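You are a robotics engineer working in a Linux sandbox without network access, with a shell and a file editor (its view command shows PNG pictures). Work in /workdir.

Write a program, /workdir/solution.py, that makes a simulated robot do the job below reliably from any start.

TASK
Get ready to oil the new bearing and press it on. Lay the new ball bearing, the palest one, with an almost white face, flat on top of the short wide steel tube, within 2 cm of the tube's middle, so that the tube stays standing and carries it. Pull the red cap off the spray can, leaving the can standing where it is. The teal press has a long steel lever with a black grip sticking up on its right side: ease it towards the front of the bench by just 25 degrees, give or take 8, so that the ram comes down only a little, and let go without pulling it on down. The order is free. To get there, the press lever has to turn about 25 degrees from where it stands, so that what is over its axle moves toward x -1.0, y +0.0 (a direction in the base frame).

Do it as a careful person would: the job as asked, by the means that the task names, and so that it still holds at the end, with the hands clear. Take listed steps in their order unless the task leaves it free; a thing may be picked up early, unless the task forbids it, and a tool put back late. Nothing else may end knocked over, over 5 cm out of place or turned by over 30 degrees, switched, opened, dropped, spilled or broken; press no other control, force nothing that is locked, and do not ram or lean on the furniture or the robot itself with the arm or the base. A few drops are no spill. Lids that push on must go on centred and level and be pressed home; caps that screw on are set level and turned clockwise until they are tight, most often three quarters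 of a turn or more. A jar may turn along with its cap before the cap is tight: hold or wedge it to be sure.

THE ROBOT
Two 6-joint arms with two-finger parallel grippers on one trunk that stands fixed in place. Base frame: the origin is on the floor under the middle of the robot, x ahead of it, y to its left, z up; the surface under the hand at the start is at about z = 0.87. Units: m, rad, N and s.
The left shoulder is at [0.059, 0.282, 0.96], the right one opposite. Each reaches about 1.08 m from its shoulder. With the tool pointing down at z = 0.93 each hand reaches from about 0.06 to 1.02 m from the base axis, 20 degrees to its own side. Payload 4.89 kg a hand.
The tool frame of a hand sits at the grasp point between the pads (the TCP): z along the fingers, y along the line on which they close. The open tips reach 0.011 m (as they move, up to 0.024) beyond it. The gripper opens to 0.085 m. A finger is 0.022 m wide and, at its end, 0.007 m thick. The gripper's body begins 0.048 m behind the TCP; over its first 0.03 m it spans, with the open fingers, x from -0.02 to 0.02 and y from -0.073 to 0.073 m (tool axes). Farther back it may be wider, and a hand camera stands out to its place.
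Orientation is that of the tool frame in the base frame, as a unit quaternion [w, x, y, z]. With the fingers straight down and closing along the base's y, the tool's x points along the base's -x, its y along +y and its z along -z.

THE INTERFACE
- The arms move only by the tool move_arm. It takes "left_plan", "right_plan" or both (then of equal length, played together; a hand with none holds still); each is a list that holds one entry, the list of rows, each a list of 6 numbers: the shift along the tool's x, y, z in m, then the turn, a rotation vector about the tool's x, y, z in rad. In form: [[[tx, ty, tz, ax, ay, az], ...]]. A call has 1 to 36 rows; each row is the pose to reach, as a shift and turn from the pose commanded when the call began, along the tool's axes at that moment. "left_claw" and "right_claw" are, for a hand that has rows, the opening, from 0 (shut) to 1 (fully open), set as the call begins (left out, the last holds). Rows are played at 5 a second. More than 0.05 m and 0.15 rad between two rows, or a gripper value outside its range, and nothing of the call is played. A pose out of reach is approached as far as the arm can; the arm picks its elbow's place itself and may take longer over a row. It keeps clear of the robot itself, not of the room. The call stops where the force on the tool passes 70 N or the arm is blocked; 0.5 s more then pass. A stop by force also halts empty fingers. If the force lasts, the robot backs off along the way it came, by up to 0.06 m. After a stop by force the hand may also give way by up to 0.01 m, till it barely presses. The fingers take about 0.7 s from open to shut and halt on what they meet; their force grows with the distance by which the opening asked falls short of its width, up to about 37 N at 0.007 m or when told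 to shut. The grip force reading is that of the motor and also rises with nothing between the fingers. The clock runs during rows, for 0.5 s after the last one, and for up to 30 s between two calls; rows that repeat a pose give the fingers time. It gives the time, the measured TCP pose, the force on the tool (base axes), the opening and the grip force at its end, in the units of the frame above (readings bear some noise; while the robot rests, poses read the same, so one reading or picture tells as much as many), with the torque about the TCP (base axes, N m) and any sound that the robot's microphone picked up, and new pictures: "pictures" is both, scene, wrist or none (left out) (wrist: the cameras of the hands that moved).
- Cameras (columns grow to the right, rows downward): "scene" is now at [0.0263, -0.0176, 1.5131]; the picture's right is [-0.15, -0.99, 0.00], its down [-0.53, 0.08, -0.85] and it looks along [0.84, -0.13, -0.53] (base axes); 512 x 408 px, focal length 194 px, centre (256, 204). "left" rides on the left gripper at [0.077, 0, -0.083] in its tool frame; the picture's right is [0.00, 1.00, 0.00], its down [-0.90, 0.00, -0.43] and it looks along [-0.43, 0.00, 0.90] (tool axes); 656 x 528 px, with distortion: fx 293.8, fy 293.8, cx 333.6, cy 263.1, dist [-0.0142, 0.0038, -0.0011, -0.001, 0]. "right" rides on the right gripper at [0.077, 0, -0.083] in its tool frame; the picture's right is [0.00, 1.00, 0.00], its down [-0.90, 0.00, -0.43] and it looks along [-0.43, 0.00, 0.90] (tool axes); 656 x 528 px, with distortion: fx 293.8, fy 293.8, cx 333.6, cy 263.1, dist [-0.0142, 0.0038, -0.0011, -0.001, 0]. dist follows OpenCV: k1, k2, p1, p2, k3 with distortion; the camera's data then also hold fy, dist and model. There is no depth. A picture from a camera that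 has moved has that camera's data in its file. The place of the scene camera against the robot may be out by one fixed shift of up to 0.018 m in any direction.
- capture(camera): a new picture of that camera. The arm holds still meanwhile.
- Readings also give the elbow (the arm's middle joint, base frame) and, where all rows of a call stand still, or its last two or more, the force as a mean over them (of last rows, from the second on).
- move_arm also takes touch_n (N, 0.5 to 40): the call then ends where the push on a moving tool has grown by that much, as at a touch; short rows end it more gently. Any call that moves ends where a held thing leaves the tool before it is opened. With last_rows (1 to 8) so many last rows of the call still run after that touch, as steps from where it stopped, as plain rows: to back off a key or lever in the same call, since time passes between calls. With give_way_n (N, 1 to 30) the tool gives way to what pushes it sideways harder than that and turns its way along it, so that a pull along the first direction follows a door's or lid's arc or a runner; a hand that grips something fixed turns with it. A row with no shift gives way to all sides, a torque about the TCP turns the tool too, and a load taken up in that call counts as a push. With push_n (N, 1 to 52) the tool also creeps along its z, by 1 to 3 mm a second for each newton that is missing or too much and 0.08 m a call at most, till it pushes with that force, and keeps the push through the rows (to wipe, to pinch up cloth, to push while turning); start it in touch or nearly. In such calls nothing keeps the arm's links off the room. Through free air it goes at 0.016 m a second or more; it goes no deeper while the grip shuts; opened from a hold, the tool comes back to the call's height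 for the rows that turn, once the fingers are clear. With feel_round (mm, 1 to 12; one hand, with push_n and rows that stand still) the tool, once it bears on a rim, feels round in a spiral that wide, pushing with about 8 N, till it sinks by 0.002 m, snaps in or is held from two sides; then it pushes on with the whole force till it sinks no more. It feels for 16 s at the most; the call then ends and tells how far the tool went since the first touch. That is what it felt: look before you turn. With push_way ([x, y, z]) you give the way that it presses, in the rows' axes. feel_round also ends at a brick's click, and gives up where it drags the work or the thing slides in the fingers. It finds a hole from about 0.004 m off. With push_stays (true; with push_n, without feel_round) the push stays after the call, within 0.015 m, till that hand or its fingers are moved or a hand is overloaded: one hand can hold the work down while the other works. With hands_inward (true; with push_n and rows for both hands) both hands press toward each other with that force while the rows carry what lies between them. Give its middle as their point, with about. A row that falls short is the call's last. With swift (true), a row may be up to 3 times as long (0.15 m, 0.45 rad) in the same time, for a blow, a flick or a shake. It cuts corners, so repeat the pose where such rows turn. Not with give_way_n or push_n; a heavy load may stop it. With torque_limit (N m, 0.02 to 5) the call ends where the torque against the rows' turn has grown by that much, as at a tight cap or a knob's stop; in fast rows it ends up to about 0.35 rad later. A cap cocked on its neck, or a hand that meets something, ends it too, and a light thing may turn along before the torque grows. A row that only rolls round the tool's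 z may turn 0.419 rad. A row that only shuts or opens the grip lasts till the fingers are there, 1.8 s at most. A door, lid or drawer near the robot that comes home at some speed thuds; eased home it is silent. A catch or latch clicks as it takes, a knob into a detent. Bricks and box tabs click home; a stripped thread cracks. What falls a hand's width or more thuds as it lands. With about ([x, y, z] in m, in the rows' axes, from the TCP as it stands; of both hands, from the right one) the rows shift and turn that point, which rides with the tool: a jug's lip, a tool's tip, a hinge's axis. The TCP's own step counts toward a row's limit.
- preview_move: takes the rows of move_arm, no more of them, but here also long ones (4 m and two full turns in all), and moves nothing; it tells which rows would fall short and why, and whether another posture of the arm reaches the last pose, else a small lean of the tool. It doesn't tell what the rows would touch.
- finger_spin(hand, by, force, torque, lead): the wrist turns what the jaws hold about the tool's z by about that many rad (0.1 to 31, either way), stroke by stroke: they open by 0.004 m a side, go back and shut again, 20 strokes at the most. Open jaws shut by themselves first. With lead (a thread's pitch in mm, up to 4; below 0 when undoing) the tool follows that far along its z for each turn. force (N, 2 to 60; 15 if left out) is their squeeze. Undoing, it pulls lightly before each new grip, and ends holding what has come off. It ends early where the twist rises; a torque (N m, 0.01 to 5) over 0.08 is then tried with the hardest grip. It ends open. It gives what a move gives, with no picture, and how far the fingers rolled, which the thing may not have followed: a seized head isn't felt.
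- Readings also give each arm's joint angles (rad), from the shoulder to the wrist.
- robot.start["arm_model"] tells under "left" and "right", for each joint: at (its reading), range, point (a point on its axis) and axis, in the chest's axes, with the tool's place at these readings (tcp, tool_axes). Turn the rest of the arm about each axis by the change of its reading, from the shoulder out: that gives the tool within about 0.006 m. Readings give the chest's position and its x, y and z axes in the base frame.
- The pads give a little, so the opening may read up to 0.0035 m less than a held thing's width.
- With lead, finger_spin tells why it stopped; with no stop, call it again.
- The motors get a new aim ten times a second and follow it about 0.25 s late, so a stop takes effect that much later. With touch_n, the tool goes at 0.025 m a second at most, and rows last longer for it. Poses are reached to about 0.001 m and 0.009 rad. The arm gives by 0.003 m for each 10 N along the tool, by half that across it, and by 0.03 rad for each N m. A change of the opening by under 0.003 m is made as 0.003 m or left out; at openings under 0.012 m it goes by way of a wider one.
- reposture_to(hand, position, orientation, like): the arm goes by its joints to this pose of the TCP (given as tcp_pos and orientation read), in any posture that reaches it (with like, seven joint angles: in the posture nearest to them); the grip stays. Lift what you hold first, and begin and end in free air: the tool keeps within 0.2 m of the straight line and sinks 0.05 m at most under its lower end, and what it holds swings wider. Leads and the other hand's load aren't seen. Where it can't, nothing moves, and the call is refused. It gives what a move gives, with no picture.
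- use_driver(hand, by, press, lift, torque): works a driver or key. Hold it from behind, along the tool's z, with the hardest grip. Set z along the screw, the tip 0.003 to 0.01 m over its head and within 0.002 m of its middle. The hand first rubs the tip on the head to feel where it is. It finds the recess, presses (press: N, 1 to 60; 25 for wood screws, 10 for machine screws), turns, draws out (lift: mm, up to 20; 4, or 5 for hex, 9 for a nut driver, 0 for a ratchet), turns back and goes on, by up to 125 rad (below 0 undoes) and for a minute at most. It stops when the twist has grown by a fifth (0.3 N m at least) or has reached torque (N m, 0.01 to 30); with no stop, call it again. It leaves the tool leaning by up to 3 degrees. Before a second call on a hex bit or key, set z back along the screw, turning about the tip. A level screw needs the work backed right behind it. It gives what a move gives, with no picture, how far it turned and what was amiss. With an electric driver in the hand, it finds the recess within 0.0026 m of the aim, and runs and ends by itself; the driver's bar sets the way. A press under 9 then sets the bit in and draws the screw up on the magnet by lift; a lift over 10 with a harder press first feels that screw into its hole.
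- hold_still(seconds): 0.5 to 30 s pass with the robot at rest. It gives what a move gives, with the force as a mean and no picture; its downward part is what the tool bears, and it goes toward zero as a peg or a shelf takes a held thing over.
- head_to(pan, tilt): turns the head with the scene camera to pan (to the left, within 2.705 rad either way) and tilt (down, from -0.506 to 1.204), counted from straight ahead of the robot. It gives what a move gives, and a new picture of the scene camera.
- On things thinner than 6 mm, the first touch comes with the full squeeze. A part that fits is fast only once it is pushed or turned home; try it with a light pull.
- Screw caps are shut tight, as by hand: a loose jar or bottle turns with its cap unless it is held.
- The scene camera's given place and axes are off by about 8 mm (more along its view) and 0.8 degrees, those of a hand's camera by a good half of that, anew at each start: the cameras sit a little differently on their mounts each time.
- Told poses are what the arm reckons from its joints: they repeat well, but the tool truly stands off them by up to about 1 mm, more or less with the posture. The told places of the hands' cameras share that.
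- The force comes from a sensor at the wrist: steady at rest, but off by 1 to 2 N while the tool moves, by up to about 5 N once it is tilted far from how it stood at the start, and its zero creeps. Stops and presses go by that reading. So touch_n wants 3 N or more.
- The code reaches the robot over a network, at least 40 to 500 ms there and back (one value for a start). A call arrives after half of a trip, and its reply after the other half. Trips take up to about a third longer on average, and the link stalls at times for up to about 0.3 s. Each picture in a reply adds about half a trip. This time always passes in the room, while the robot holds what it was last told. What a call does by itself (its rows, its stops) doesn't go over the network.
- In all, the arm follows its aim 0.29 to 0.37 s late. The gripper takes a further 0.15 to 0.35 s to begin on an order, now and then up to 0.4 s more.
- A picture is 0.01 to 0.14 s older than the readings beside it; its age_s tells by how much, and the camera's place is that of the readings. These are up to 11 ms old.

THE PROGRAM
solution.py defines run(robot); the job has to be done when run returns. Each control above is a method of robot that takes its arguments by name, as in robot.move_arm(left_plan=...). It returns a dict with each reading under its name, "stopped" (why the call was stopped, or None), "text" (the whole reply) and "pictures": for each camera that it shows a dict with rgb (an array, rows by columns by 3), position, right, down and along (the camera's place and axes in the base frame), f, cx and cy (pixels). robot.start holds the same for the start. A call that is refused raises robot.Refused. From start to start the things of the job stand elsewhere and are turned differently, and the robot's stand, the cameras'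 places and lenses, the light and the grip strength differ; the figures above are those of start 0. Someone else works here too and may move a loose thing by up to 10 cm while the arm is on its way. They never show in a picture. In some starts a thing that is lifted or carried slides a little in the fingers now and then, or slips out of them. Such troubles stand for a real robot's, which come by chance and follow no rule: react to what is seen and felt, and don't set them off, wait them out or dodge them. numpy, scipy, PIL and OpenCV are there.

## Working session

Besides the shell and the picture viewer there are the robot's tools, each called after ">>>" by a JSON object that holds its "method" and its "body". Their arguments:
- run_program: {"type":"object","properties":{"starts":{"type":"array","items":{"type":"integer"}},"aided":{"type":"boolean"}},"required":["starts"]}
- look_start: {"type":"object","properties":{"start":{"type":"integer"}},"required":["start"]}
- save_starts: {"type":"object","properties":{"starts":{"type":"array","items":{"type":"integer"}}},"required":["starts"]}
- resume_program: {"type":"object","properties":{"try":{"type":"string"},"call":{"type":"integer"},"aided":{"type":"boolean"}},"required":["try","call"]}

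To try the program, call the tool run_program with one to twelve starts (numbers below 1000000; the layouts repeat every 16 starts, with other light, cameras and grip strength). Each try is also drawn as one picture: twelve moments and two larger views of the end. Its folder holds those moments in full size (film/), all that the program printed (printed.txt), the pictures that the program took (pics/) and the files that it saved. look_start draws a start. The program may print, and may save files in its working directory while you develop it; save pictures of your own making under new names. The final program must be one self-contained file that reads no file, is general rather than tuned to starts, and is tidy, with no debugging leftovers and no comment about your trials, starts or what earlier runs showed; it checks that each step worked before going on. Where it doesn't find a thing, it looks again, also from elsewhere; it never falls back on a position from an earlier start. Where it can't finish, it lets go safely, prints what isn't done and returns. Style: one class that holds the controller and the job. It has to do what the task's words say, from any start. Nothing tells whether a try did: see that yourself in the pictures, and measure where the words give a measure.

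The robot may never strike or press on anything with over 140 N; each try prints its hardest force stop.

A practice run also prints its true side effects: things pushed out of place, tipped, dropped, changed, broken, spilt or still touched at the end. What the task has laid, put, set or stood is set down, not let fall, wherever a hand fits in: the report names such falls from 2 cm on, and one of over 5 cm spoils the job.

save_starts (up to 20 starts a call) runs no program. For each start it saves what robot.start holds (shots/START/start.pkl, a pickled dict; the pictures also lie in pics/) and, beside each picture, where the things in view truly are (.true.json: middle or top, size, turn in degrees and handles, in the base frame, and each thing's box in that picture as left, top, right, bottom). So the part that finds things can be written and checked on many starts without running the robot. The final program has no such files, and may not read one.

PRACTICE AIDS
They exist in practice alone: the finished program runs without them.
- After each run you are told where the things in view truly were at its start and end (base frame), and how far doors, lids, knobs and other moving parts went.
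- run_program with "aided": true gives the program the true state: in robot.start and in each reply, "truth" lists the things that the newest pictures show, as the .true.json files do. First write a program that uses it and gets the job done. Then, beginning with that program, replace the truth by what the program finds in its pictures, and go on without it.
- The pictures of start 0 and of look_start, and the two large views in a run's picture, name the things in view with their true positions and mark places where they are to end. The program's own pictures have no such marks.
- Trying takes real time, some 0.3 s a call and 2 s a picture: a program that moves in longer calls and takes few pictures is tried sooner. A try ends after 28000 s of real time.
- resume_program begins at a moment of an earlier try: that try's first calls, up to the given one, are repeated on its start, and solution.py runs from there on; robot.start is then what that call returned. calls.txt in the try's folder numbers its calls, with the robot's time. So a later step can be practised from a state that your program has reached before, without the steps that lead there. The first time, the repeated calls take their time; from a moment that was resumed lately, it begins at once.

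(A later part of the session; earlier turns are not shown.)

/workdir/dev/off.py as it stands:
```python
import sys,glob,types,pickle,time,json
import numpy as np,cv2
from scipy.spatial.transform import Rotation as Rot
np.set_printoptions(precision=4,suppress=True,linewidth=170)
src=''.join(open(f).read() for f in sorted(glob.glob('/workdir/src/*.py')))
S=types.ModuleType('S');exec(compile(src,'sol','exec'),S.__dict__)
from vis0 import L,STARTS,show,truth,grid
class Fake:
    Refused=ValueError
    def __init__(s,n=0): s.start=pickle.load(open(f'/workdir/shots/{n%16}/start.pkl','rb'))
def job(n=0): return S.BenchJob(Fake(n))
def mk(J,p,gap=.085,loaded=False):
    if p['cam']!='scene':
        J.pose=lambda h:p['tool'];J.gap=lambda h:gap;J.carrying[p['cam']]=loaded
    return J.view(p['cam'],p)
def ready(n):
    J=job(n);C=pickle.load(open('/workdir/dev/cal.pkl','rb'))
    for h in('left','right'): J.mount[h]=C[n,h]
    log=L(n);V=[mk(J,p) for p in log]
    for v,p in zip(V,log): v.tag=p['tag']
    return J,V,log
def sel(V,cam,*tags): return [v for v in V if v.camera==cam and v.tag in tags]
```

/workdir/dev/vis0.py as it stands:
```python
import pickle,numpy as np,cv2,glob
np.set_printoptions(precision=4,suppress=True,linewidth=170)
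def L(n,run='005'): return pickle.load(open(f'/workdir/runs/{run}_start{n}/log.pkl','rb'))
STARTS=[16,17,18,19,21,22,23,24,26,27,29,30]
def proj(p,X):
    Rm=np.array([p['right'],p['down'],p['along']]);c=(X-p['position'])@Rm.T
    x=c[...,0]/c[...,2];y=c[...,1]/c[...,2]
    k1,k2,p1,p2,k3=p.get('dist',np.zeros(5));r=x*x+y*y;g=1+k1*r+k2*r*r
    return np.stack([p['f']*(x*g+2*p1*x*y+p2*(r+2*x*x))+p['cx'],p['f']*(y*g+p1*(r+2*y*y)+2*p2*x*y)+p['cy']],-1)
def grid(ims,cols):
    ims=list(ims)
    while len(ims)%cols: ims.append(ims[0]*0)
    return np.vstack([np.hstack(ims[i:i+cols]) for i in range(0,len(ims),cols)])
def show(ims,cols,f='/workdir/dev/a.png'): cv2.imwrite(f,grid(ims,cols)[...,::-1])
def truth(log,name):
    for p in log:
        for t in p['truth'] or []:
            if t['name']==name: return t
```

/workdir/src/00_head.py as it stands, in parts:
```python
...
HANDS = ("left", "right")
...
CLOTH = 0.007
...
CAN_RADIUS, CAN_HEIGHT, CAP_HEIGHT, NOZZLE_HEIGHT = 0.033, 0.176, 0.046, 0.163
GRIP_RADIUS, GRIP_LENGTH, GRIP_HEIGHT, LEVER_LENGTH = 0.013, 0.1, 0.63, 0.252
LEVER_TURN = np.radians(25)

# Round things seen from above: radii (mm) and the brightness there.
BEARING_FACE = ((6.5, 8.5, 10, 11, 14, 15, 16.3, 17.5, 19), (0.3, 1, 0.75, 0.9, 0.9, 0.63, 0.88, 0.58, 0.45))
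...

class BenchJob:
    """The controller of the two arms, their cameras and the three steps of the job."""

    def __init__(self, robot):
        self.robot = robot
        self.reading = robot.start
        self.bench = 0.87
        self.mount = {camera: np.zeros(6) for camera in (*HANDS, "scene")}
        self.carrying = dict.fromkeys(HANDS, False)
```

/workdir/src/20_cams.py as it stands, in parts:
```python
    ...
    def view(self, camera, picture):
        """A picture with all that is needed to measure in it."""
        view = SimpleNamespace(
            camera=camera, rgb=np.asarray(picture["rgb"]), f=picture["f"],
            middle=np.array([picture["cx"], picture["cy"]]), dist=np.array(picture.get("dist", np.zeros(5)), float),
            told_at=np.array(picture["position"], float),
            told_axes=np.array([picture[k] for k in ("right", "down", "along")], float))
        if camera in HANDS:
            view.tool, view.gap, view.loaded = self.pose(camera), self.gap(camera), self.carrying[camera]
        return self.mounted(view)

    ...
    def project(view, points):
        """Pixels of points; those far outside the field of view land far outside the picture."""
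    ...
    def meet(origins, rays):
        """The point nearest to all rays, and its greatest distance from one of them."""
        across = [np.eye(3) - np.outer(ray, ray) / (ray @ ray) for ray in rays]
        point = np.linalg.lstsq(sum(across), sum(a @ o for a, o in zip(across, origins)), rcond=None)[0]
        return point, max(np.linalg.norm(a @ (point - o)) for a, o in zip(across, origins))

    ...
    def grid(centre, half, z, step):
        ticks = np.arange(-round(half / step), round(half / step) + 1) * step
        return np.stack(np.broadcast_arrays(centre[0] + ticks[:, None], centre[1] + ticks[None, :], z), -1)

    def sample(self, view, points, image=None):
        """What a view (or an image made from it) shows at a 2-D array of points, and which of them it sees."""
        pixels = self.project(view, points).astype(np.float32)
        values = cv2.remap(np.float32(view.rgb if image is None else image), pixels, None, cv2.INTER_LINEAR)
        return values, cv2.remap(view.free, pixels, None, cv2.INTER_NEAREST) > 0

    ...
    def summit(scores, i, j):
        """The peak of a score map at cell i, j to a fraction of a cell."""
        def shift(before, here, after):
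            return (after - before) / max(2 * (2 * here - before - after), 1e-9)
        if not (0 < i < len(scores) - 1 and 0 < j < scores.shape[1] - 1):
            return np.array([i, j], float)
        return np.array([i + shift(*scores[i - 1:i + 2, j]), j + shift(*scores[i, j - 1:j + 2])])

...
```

```bash
cd /workdir/src && python - <<'EOF'
s=open('00_head.py').read()
a=s.index('# Round things seen');b=s.index('\n\nclass BenchJob')
s=s[:a]+'''# Round things seen from above: their shade at some radii (mm) in one layer of the picture, the
# height of a side wall that looks like the top (m), and the least score that counts as a find.
BEARING = SimpleNamespace(layer="blue", radii=(6.5, 8.5, 10, 11, 14, 15, 16.3, 17.5, 19),
                          shades=(0.3, 1, 0.75, 0.9, 0.9, 0.63, 0.88, 0.58, 0.45), wall=0, least=0.63)
TUBE = SimpleNamespace(layer="blue", radii=(12.7, 14.5, 16.2, 17.8, 21), shades=(0, 1, 1, 0.6, 0.6), wall=0, least=0.7)
CAP = SimpleNamespace(layer="red", radii=(30, 35, 43), shades=(1, 0, 0), wall=CAP_HEIGHT, least=0.78)
'''+s[b:]
open('00_head.py','w').write(s)
s=open('20_cams.py').read()
s=s.replace('''        if camera in HANDS:
            view.tool,''','''        r, g, b = np.float32(view.rgb).transpose(2, 0, 1)
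        redness = np.minimum(r - 2 * g + b, r - g) / (r + g + b + 30)
        view.layers = {"blue": np.sqrt(b + 4), "red": 60 * np.clip(redness, 0.04, 0.16)}
        if camera in HANDS:
            view.tool,''')
open('20_cams.py','w').write(s)
EOF
cat > 30_rings.py <<'EOF'
    # ------------------------------------------------------------------ finding round things

    def ring_scores(self, view, points, pattern, wall=0):
        """How well a round pattern fits about each point of a level grid; NaN where it is hidden."""
        step = points[1, 0, 0] - points[0, 0, 0]
        lean = view.at - points.mean((0, 1))
        shrinks = lean[2] / (lean[2] + np.linspace(0, wall, 8))
        half = pattern.radii[-1] / 1000 + np.hypot(*lean[:2]) * (1 - shrinks[-1])
        offsets = self.grid((0, 0), half, 0, step)[..., :2]
        radius = 1000 * np.min([np.linalg.norm(offsets - lean[:2] * (1 - s), axis=2) / s for s in shrinks], 0)
        disc = np.float32(radius <= pattern.radii[-1])
        model = np.float32(np.interp(radius, pattern.radii, pattern.shades)) * disc
        shade, seen = self.sample(view, points, view.layers[pattern.layer])
        seen = np.float32(seen)

        def total(image, kernel):
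            return cv2.filter2D(image, -1, kernel / disc.sum(), borderType=cv2.BORDER_CONSTANT)
        share = np.maximum(total(seen, disc), 1e-3)
        mean, model_mean = total(shade * seen, disc) / share, total(seen, model) / share
        spread = total(shade * shade * seen, disc) / share - mean ** 2
        model_spread = total(seen, model * model) / share - model_mean ** 2
        joint = total(shade * seen, model) / share - mean * model_mean
        scores = joint / np.sqrt((np.maximum(spread, 0) + 0.2) * np.maximum(model_spread, 1e-3))
        return np.where(share > 0.75, scores, np.nan)

    def ring_near(self, view, guess, pattern, reach):
        """The best fit of a round pattern within reach of a guess and at its height: score and centre."""
        step = pattern.radii[-1] / 40000
        points = self.grid(guess, reach + pattern.radii[-1] / 1000 + pattern.wall + step, guess[2], step)
        scores = np.nan_to_num(self.ring_scores(view, points, pattern, pattern.wall), nan=-1)
        near = np.linalg.norm(points - guess, axis=2) <= reach
        cell = np.unravel_index(np.where(near, scores, -2).argmax(), scores.shape)
        return scores[cell], points[0, 0] + step * np.r_[self.summit(scores, *cell), 0]

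    def rings(self, views, centre, half, z, pattern):
        """Round things with their tops near height z that two or more views agree on, the best first."""
        step = pattern.radii[-1] / 20000
        points = self.grid(centre, half, z, step)
        maps = [self.ring_scores(view, points, pattern) for view in views]
        slack = np.ones((7, 7), np.uint8)
        votes = np.sort([cv2.dilate(np.nan_to_num(scores), slack) for scores in maps], 0)[-3:].mean(0)
        votes = cv2.GaussianBlur(votes, (0, 0), 1.5)
        found = []
        for _ in range(6):
            i, j = np.unravel_index(votes.argmax(), votes.shape)
            cv2.circle(votes, (int(j), int(i)), 25, -1, -1)
            fits = [(*self.ring_near(view, points[i, j], pattern, 7 * step), view.at) for view in views]
            fits = sorted((fit for fit in fits if fit[0] > pattern.least - 0.15), key=lambda fit: -fit[0])[:3]
            if len(fits) < 2:
                continue
            top, miss = self.meet([at for _, _, at in fits], [spot - at for _, spot, at in fits])
            score = np.mean([fit[0] for fit in fits[:2]])
            if score > pattern.least and miss < 3 * step and abs(top[2] - z) < 0.012:
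                found.append(SimpleNamespace(top=top, score=score))
        return sorted(found, key=lambda ring: -ring.score)

EOF
python - <<'EOF'
s=open('/workdir/src/20_cams.py').read()
s=s.replace("return (after - before) / max(2 * (2 * here - before - after), 1e-9)","return np.clip((after - before) / max(2 * (2 * here - before - after), 1e-9), -0.5, 0.5)")
open('/workdir/src/20_cams.py','w').write(s)
EOF
cd ../dev && cat > t4.py <<'EOF'
from off import *
for n in STARTS:
    J,V,log=ready(n)
    c=np.array(truth(log,'penetrating oil can')['centre']);c[2]=1.046
    W=sel(V,'right','start','cal','survey');t=time.time()
    F=J.rings(W,(.42,.0),.3,1.046,S.CAP)
    print(n,'C',round(time.time()-t,1),end=' ')
    for f in F[:3]: print('  ',((f.top-c)*1000).round(0),round(f.score,2),end='')
    for v in W+sel(V,'right','can'):
        s,p=J.ring_near(v,c+[.005,.005,0],S.CAP,.02);print(' | %.2f'%s,((p-c)*1000).round(0)[:2] if s>0 else '',end='')
    print(len(J.rings(W,(.42,.0),.3,.916,S.CAP)),len(J.rings(W,(.42,.0),.3,.91,S.TUBE)),len(J.rings(sel(V,'left','start','cal'),(.6,.36),.25,.885,S.BEARING)))
EOF
python t4.py
```

```text
16 C 1.1    [-0. -2. -2.] 0.96 | -1.00  | 0.52 [ 15. -13.] | 0.95 [-1. -1.] | 0.96 [ 0. -3.] | -1.00  | 0.94 [ 1. -2.]0 1 2
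17 C 1.0    [ 0.  1. -1.] 0.96 | -1.00  | 0.93 [-2. -1.] | 0.96 [1. 1.] | 0.93 [1. 1.] | 0.96 [-0.  0.] | 0.94 [-1.  1.]0 1 2
18 C 1.1    [-1. -1. -1.] 0.97 | 0.89 [ 2. -5.] | 0.95 [ 0. -1.] | 0.97 [0. 1.] | 0.91 [ 1. -1.] | 0.97 [-1. -0.] | 0.94 [-0. -1.]0 1 2
19 C 1.2    [ 1. -0. -2.] 0.97 | -1.00  | -1.00  | 0.97 [0. 1.] | 0.96 [ 2. -0.] | 0.97 [ 0. -0.] | 0.95 [ 1. -0.]0 1 2
21 C 1.1    [ 1.  0. -3.] 0.96 | -1.00  | 0.92 [ 4. -1.] | 0.95 [4. 2.] | -1.00  | 0.97 [0. 1.] | 0.94 [-1.  1.]0 1 2
22 C 1.1    [-1. -3. -8.] 0.96 | -1.00  | -1.00  | 0.95 [-0.  0.] | 0.96 [ 1. -1.] | 0.67 [ -7. -11.] | 0.94 [ 1. -1.]0 1 2
23 C 1.1    [-0. -1. -2.] 0.97 | 0.96 [ 0. -2.] | 0.95 [-0. -2.] | 0.92 [-0.  4.] | 0.97 [ 1. -0.] | 0.96 [-1. -1.] | 0.94 [-0. -1.]0 1 2
24 C 1.0    [ 1.  1. -1.] 0.97 | 0.54 [ 13. -14.] | 0.96 [1. 0.] | 0.86 [2. 2.] | 0.86 [2. 1.] | 0.97 [1. 1.] | 0.96 [1. 1.]0 1 2
26 C 1.0    [ 1. -0. -5.] 0.96 | -1.00  | 0.63 [ -8. -11.] | 0.96 [1. 0.] | 0.82 [ 7. -2.] | 0.96 [-0. -0.] | 0.94 [-0. -0.]0 1 2
27 C 1.0    [-1. -0. -2.] 0.97 | -1.00  | 0.96 [ 1. -2.] | 0.97 [1. 2.] | 0.79 [10. -2.] | 0.96 [-1. -0.] | 0.94 [-1. -1.]0 1 2
29 C 1.0    [-1.  1. -1.] 0.97 | -1.00  | 0.96 [-0. -0.] | 0.97 [0. 2.] | 0.66 [20.  3.] | 0.97 [-1.  1.] | 0.95 [-1.  1.]0 1 2
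30 C 1.0    [ 0.  1. -2.] 0.96 | 0.95 [ 0. -0.] | 0.95 [0. 0.] | 0.58 [ 2. 23.] | 0.97 [1. 1.] | 0.96 [-0.  1.] | 0.94 [-0.  1.]0 1 2
```

```bash
cd /workdir/dev && python -c "
from vis0 import *
ims=[]
for n in (16,17,22,23,24,26):
    log=L(n); ims+=[cv2.resize(p['rgb'],(492,396),interpolation=cv2.INTER_AREA) for p in log if p['tag']=='lever'][:1]
log=L(0,'003')
ims+=[cv2.resize(p['rgb'],(492,396),interpolation=cv2.INTER_AREA) for p in log if p['cam']=='right' and p['tag'] in('lever','released')][-3:]
show(ims,3)
"
```

```text
(no output)
```

View /workdir/dev/a.png

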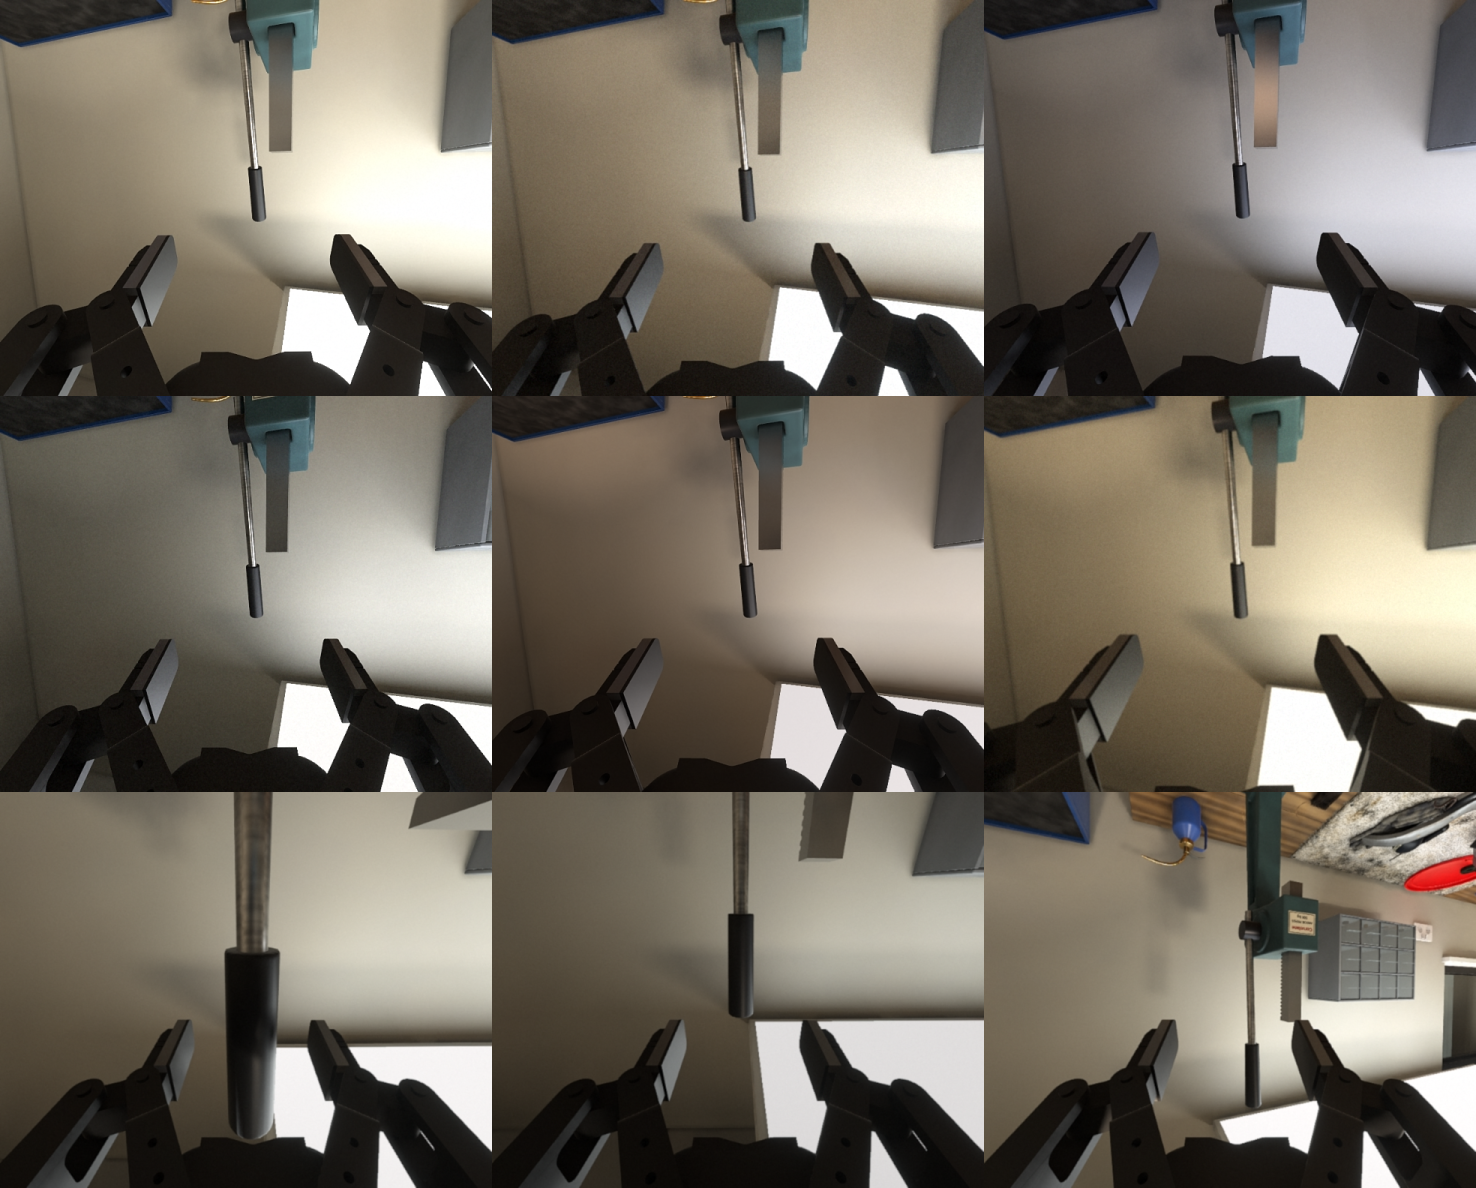

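```bash
cd /workdir/src && cat > 35_press.py <<'EOF'
    # ------------------------------------------------------------------ finding the press and its lever

    def teal_column(self, views):
        """Where on the bench a tall teal thing stands, or None."""
        floor = self.grid((0.7, 0), 0.7, 0, 0.01)
        levels = self.bench + np.arange(0.02, 0.46, 0.02)
        teal, shown = np.zeros((2, len(levels), *floor.shape[:2]))
        for view in views:
            colour = cv2.GaussianBlur(np.float32(view.rgb), (0, 0), 1)
            pale = colour[(colour.min(2) > 0.55 * colour.max(2)) & (colour.mean(2) > 60)]
            if len(pale):
                colour /= np.median(pale / pale.mean(1, keepdims=True), 0)
            r, g, b = colour.transpose(2, 0, 1)
            paint = (g - r > 0.15 * g + 2) & (np.abs(b - g) < 0.8 * (g - r))
            for level, z in enumerate(levels):
                value, seen = self.sample(view, floor + z * UP, paint)
                teal[level] += value * seen
                shown[level] += seen
        height = cv2.GaussianBlur((np.maximum(teal - 1, 0) / np.maximum(shown - 1, 1)).sum(0), (0, 0), 1.5) * 0.02
        self.dbg = height
        if height.max() < 0.06:
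            return None
        return floor[np.unravel_index(height.argmax(), height.shape)]

    def dark_bars(self, view, distance):
        """The outlines of dark bars that would be as thick and long as the grip at about that distance."""
        width = 2 * GRIP_RADIUS * view.f / distance

        def shaped(image, operation, size):
            return cv2.morphologyEx(image, operation, cv2.getStructuringElement(cv2.MORPH_ELLIPSE, (int(size) | 1,) * 2))
        grey = cv2.GaussianBlur(np.float32(view.rgb).mean(2), (0, 0), 0.7)
        dark = np.uint8(grey < 0.6 * shaped(grey, cv2.MORPH_CLOSE, 2.2 * width)) & view.free
        dark = shaped(shaped(dark, cv2.MORPH_CLOSE, 0.3 * width), cv2.MORPH_OPEN, 0.62 * width)
        bars = []
        for outline in cv2.findContours(dark, cv2.RETR_EXTERNAL, cv2.CHAIN_APPROX_NONE)[0]:
            thick, long = sorted(cv2.minAreaRect(outline)[1])
            if 0.6 * width < thick < 1.7 * width and 2.3 * thick < long < 5.5 * thick:
                bars.append(np.float64(outline[:, 0]))
        return bars

    def grip_in(self, views, guess):
        """The middle of the lever's grip and how far it leans back from upright (rad), or None."""
        sightings = []
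        for view in views:
            bars = [self.rays(view, bar) for bar in self.dark_bars(view, np.linalg.norm(guess - view.at))]
            sightings.append([(view.at, rays) for rays in bars])
        best = None
        for pair in ((a, b) for n, some in enumerate(sightings) for a in some for more in sightings[:n] for b in more):
            middle, miss = self.meet([at for at, _ in pair], [rays.mean(0) for _, rays in pair])
            if miss > 0.01 or np.linalg.norm(middle - guess) > 0.25:
                continue

            def off_outline(fit):
                axis = np.array([np.sin(fit[3]), 0, np.cos(fit[3])])
                gaps = []
                for at, rays in pair:
                    normal = np.cross(rays, axis)
                    size = np.linalg.norm(normal, axis=1)
                    beside = normal @ (at - fit[:3]) / size
                    along = (np.cross(fit[:3] - at, rays) * normal).sum(1) / size ** 2
                    gaps.append(np.maximum(np.abs(beside) - fit[4], np.abs(along) - fit[5]))
                return np.concatenate(gaps)
            fit = least_squares(off_outline, [*middle, 0.1, GRIP_RADIUS, GRIP_LENGTH / 2], loss="soft_l1", f_scale=0.0005).x
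            wrong = abs(fit[4] / GRIP_RADIUS - 1) + abs(2 * fit[5] / GRIP_LENGTH - 1) + np.abs(off_outline(fit)).mean() / 0.003
            self.dbg = (fit, wrong)
            if wrong < 0.7 and (best is None or wrong < best[0]):
                best = wrong, fit[:3], fit[3]
        return best and best[1:]

EOF
cd ../dev && cat > t5.py <<'EOF'
from off import *
ims=[]
for n in STARTS:
    J,V,log=ready(n)
    t=truth(log,'press lever');pv=np.array(t['pivot']);h=np.array(t['handles'][0]);t0=time.time()
    c=J.teal_column(sel(V,'right','start','cal','survey')+sel(V,'scene','start'));m=J.dbg.max();hh=J.dbg.copy()
    i,j=np.unravel_index(hh.argmax(),hh.shape);cv2.circle(hh,(int(j),int(i)),15,0,-1)
    print(n,None if c is None else (c-pv)[:2].round(3),round(m,2),round(hh.max(),2),round(time.time()-t0,1),end=' ')
    W=sel(V,'right','lever')
    g=J.grip_in(W,h+[.02,.02,-.02])
    print([len(J.dark_bars(v,np.linalg.norm(h-v.at))) for v in W],g and ((g[0]-h).round(4),np.degrees(g[1]).round(1),J.dbg[0][4:],round(J.dbg[1],2)))
    for v in W:
        im=v.rgb.copy()
        for b in J.dark_bars(v,np.linalg.norm(h-v.at)): im[b[:,1].astype(int),b[:,0].astype(int)]=(255,0,0)
        u=J.project(v,h).astype(int);ims.append(im[u[1]-80:u[1]+80,u[0]-60:u[0]+60])
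show(ims,12)
EOF
python t5.py
```

```text
16 None 0.05 0.01 0.5 [2, 2] (array([ 0.    , -0.0019,  0.0031]), np.float64(19.6), array([0.0121, 0.0529]), np.float64(0.42))
17 [0.084 0.058] 0.07 0.06 0.4 [2, 2] (array([0.0011, 0.0001, 0.003 ]), np.float64(19.7), array([0.0117, 0.0533]), np.float64(0.46))
18 None 0.04 0.03 0.5 [2, 1] (array([ 0.0011, -0.0014,  0.0025]), np.float64(19.7), array([0.0118, 0.0528]), np.float64(0.38))
19 None 0.06 0.04 0.5 [2, 1] (array([ 0.0025, -0.0007,  0.0037]), np.float64(19.4), array([0.0116, 0.0531]), np.float64(0.44))
21 [-0.056  0.128] 0.08 0.05 0.4 [2, 2] (array([ 0.003 , -0.0009,  0.0021]), np.float64(19.6), array([0.0117, 0.0531]), np.float64(0.42))
22 None 0.03 0.01 0.5 [1, 2] (array([ 0.0012, -0.0013,  0.0019]), np.float64(19.9), array([0.0119, 0.0541]), np.float64(0.49))
23 None 0.06 0.05 0.5 [3, 1] (array([ 0.0015, -0.0026,  0.0024]), np.float64(21.0), array([0.0119, 0.0556]), np.float64(0.6))
24 None 0.06 0.05 0.4 [2, 2] (array([0.001 , 0.0002, 0.0044]), np.float64(20.4), array([0.012 , 0.0546]), np.float64(0.5))
26 [0.104 0.058] 0.09 0.06 0.5 [2, 2] (array([-0.0004,  0.0006,  0.0038]), np.float64(18.3), array([0.0114, 0.0512]), np.float64(0.39))
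27 None 0.06 0.05 0.5 [2, 1] (array([ 0.0022, -0.0006,  0.0029]), np.float64(23.1), array([0.0114, 0.0562]), np.float64(0.64))
29 [0.074 0.048] 0.1 0.08 0.4 [3, 1] (array([ 0.0009, -0.0007,  0.0037]), np.float64(20.0), array([0.0112, 0.0541]), np.float64(0.54))
30 None 0.03 0.01 0.5 [4, 2] (array([ 0.001 , -0.0002,  0.0042]), np.float64(20.5), array([0.0111, 0.0526]), np.float64(0.55))
```

View /workdir/dev/a.png

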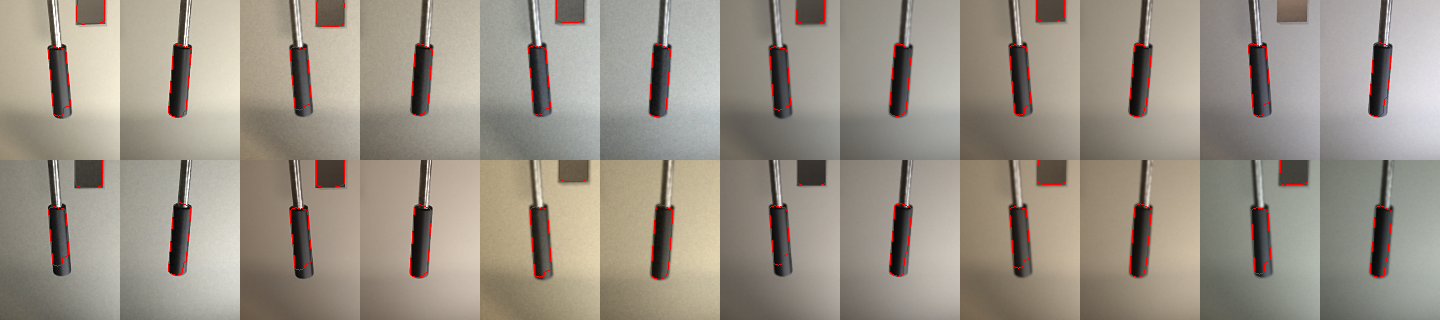

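```bash
cd /workdir/src && sed -i 's/grey < 0.6 \* shaped/grey < 0.7 * shaped/' 35_press.py && sed -i 's/GRIP_RADIUS, GRIP_LENGTH, GRIP_HEIGHT, LEVER_LENGTH = 0.013, 0.1, /GRIP_RADIUS, GRIP_LENGTH, GRIP_HEIGHT, LEVER_LENGTH = 0.013, 0.11, /' 00_head.py && cat > 37_room.py <<'EOF'
    # ------------------------------------------------------------------ finding room on the bench

    def bare_bench(self, views, centre, half):
        """A grid on the bench, where it shows bare wood, and where it shows bare cloth."""
        points = self.grid(centre, half, self.bench + CLOTH, 0.0015)
        wood, cloth = np.zeros((2, *points.shape[:2]), bool)
        grains = []
        for view in views:
            colour, seen = self.sample(view, points)
            shade = np.log(cv2.GaussianBlur(colour, (0, 0), 2) + 5)
            warm, yellow = shade[..., 0] - shade[..., 1], shade[..., 1] - shade[..., 2]
            brown = seen & (warm > 0.1) & (warm < 0.7) & (warm + yellow > 0.4)
            if brown.mean() > 0.02:
                wood |= (seen & (np.abs(warm - np.median(warm[brown])) < 0.1)
                         & (np.abs(yellow - np.median(yellow[brown])) < 0.16))
            grey = np.log(colour.mean(2) + 20)
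            grain = cv2.GaussianBlur(grey, (0, 0), 0.8) - cv2.GaussianBlur(grey, (0, 0), 2.5)
            grain /= np.sqrt(cv2.GaussianBlur(grain * grain, (0, 0), 2)) + 0.002
            for other in grains:
                cloth |= cv2.GaussianBlur(grain * seen * other, (0, 0), 4) > 0.5
            grains.append(grain * seen)
        return points, wood, cloth

    @staticmethod
    def room(points, bare):
        """A function that tells how far places (x, y) are from whatever is not bare in a grid."""
        step = points[1, 0, 0] - points[0, 0, 0]
        things = cv2.morphologyEx(np.uint8(~bare), cv2.MORPH_OPEN, np.ones((4, 4), np.uint8))
        things[[0, -1]] = things[:, [0, -1]] = 1
        distance = step * (cv2.distanceTransform(1 - things, cv2.DIST_L2, 5) - cv2.distanceTransform(things, cv2.DIST_L2, 5))

        def at(places):
            cells = np.clip(np.rint((places[..., :2] - points[0, 0, :2]) / step).astype(int), 0, len(points) - 1)
            return distance[cells[..., 0], cells[..., 1]]
        return at

EOF
cd ../dev && python t5.py | cut -d'[' -f2- | sed 's/np.float64//g;s/array//g' && cat > t6.py <<'EOF'
from off import *
ims=[]
for n in (16,22,24,26):
    J,V,log=ready(n)
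    for W,c in((sel(V,'right','start','cal','survey'),(.42,0)),(sel(V,'left','start','cal'),(.55,.3))):
        t=time.time();P,w,cl=J.bare_bench(W,c,.3);d=J.room(P,w|cl)(P)
        im=J.sample(W[-1],P)[0];o=im*.5;o[w]+=(0,100,0);o[cl]+=(0,0,100);o[d<0,0]=255
        ims+=[im[::-1,::-1].astype(np.uint8),np.clip(o,0,255).astype(np.uint8)[::-1,::-1]]
show(ims,4)
EOF
python t6.py
```

```text
5, 3] (([ 0.0006, -0.0018,  0.0039]), (20.4), ([0.0124, 0.0553]), (0.29))
0.084 0.058] 0.07 0.06 0.4 [5, 2] (([0.001 , 0.0002, 0.0026]), (19.5), ([0.0123, 0.0541]), (0.29))
5, 3] (([ 0.001 , -0.0012,  0.0031]), (19.3), ([0.0123, 0.0538]), (0.29))
5, 3] (([ 0.0023, -0.0005,  0.0041]), (20.0), ([0.0122, 0.055 ]), (0.29))
-0.056  0.128] 0.08 0.05 0.4 [3, 3] (([ 0.0028, -0.0007,  0.002 ]), (19.5), ([0.0122, 0.0546]), (0.29))
2, 3] (([ 0.0013, -0.0011,  0.0023]), (19.7), ([0.0123, 0.0549]), (0.27))
3, 2] (([ 0.0011, -0.0025,  0.0026]), (20.2), ([0.0124, 0.055 ]), (0.28))
3, 3] (([0.0006, 0.0003, 0.0041]), (19.6), ([0.0124, 0.0553]), (0.27))
0.104 0.058] 0.09 0.06 0.4 [2, 4] (([0.0001, 0.0008, 0.005 ]), (19.0), ([0.0121, 0.0534]), (0.3))
3, 4] (([ 0.0002, -0.0002,  0.0021]), (20.5), ([0.0122, 0.055 ]), (0.28))
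0.074 0.048] 0.1 0.08 0.4 [4, 3] (([ 0.0005, -0.0004,  0.0033]), (19.2), ([0.012 , 0.0543]), (0.31))
3, 3] (([0.0003, 0.0001, 0.0033]), (19.4), ([0.0119, 0.0547]), (0.3))
```

View /workdir/dev/a.png

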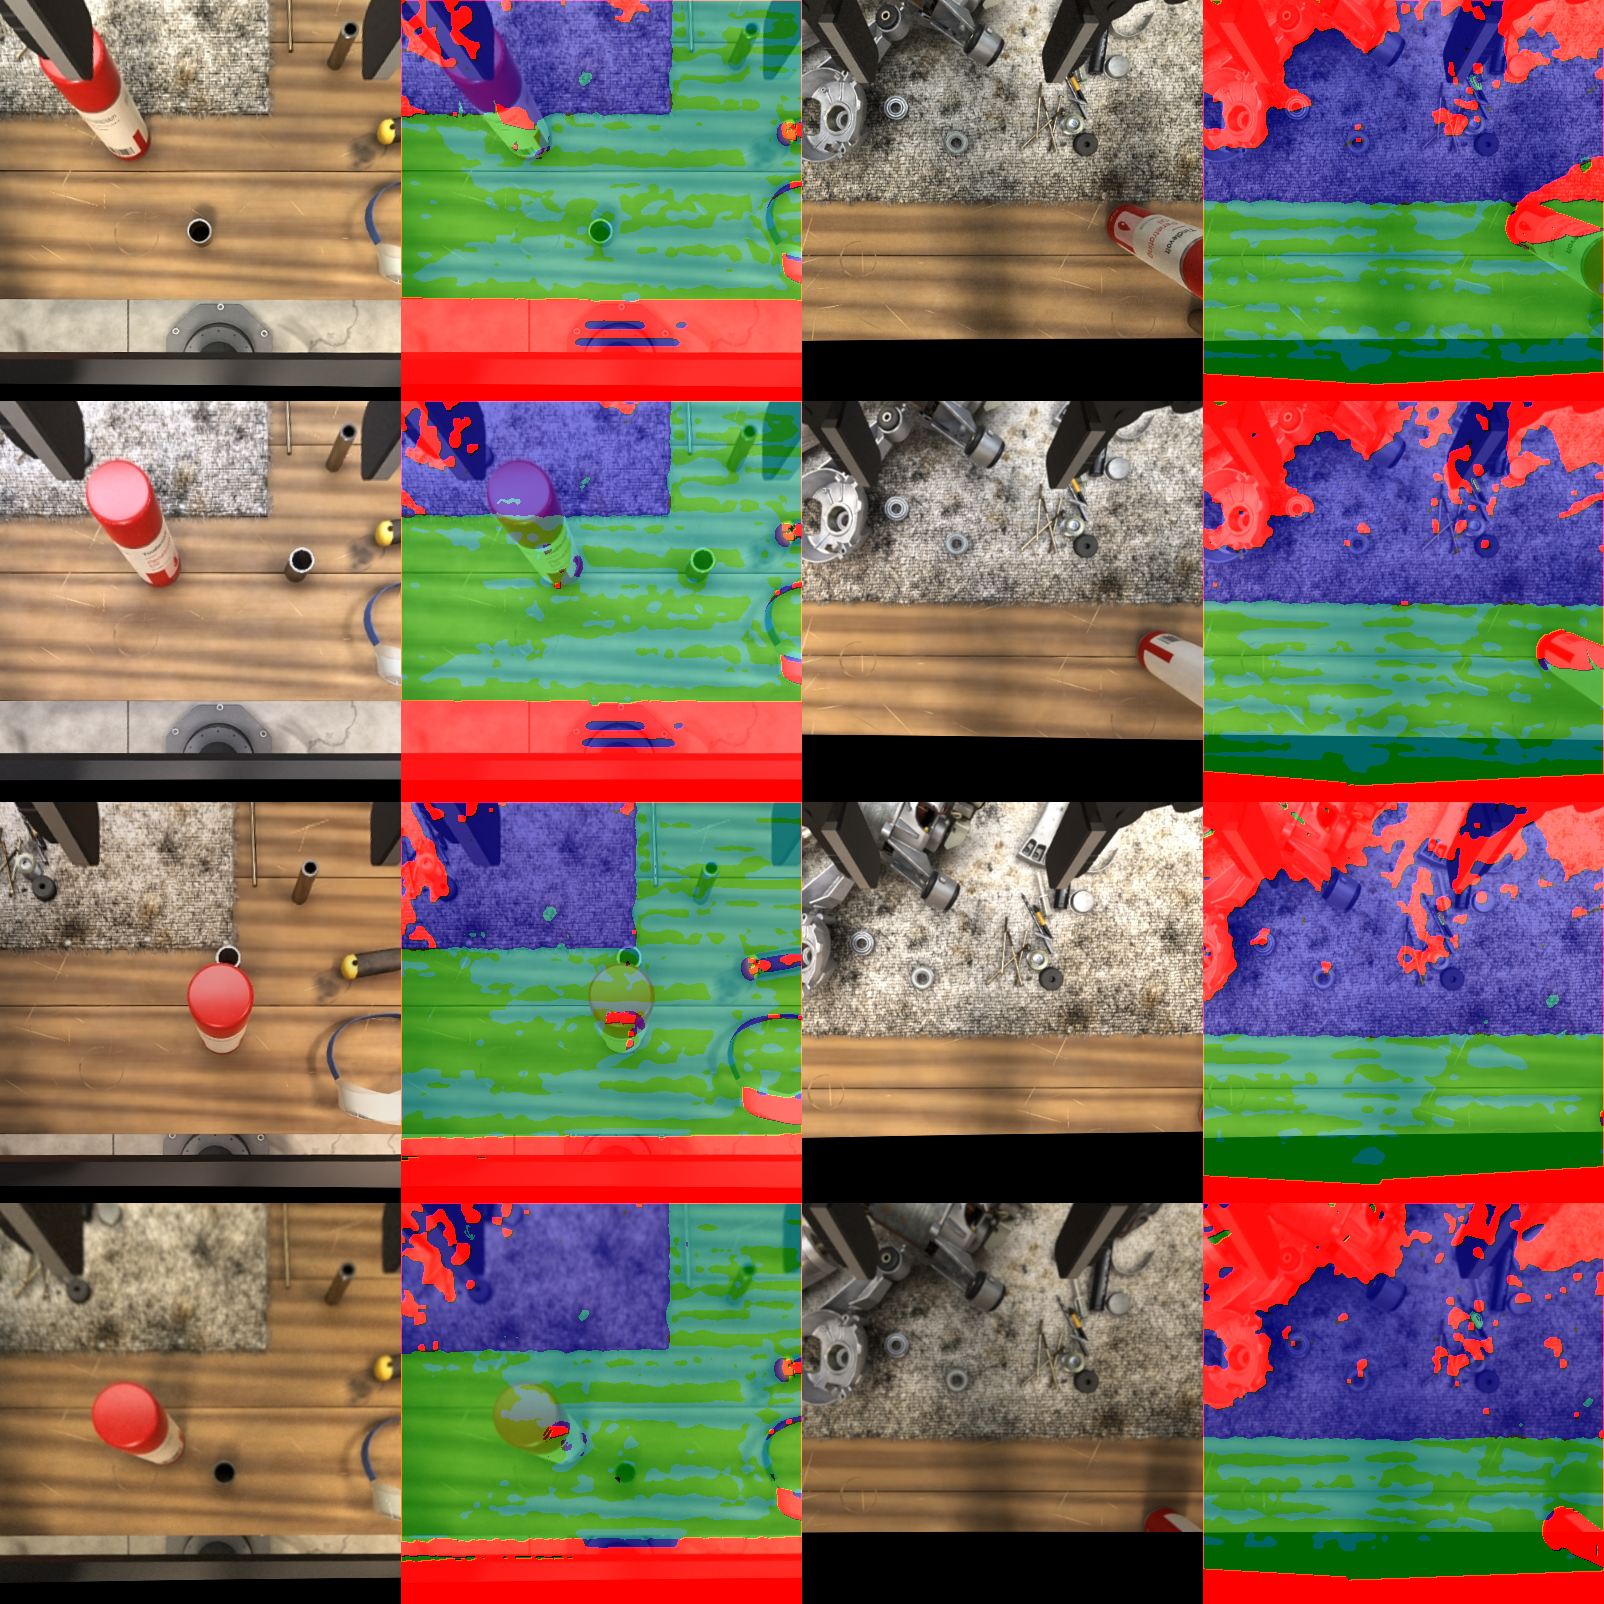

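```bash
cd /workdir/src && cat > 37_room.py <<'EOF'
    # ------------------------------------------------------------------ finding room on the bench

    def bare_bench(self, views, centre, half):
        """A grid on the bench, where all views show wood in it, and where they agree on flat cloth."""
        points = self.grid(centre, half, self.bench + CLOTH, 0.0015)
        shown, wood, pairs, likeness = np.zeros((4, *points.shape[:2]))
        grains = []
        for view in views:
            colour, seen = self.sample(view, points)
            if self.can is not None:
                seen &= ~self.behind_can(view, points)
            shade = np.log(cv2.GaussianBlur(colour, (0, 0), 1.5) + 5)
            warm, yellow = shade[..., 0] - shade[..., 1], shade[..., 1] - shade[..., 2]
            brown = seen & (warm > 0.1) & (warm < 0.7) & (warm + yellow > 0.4)
            if brown.mean() > 0.02:
                wood += (seen & (np.abs(warm - np.median(warm[brown])) < 0.1)
                         & (np.abs(yellow - np.median(yellow[brown])) < 0.18))
            shown += seen
            grey = np.log(colour.mean(2) + 20)
            grain = cv2.GaussianBlur(grey, (0, 0), 0.8) - cv2.GaussianBlur(grey, (0, 0), 2.5)
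            grain *= seen / (np.sqrt(cv2.GaussianBlur(grain * grain, (0, 0), 1.5)) + 0.002)
            for other in grains:
                likeness += grain * other
                pairs += grain * other != 0
            grains.append(grain)
        flat = cv2.GaussianBlur(likeness, (0, 0), 3) > 0.35 * cv2.GaussianBlur(pairs, (0, 0), 3) + 0.01
        return points, (wood == shown) & (shown > 0), flat

    def behind_can(self, view, points):
        """Which points of the bench the can hides in a view."""
        hidden = np.zeros(points.shape[:2], bool)
        for height in np.linspace(0, CAN_HEIGHT, 10):
            crossing = points + (view.at - points) * height / (view.at[2] - self.bench)
            hidden |= np.linalg.norm(crossing[..., :2] - self.can[:2], axis=2) < CAN_RADIUS + 0.005
        return hidden

    @staticmethod
    def room(points, bare):
        """A function that tells how far places (x, y) are from whatever is not bare in a grid."""
        step = points[1, 0, 0] - points[0, 0, 0]
        things = cv2.morphologyEx(np.uint8(~bare), cv2.MORPH_OPEN, np.ones((4, 4), np.uint8))
        things[[0, -1]] = things[:, [0, -1]] = 1
        distance = step * (cv2.distanceTransform(1 - things, cv2.DIST_L2, 5) - cv2.distanceTransform(things, cv2.DIST_L2, 5))

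        def at(places):
            cells = np.clip(np.rint((places[..., :2] - points[0, 0, :2]) / step).astype(int), 0, len(points) - 1)
            return distance[cells[..., 0], cells[..., 1]]
        return at

EOF
cd ../dev && cat > t6.py <<'EOF'
from off import *
ims=[]
for n in (16,22,24,26,18,23):
    J,V,log=ready(n);J.can=np.array(truth(log,'penetrating oil can')['centre'])
    for W,c in((sel(V,'right','start','cal','survey'),(.42,0)),(sel(V,'left','start','cal'),(.55,.3))):
        t=time.time();P,w,cl=J.bare_bench(W,c,.3);d=J.room(P,w if c[1]==0 else w|cl)(P)
        im=J.sample(W[-1],P)[0];o=im*.6;o[d>.085,1]+=100;o[d<0,0]+=120
        ims+=[np.clip(o,0,255).astype(np.uint8)[::-1,::-1]]
show(ims,4)
EOF
python t6.py
```

```text
(no output)
```

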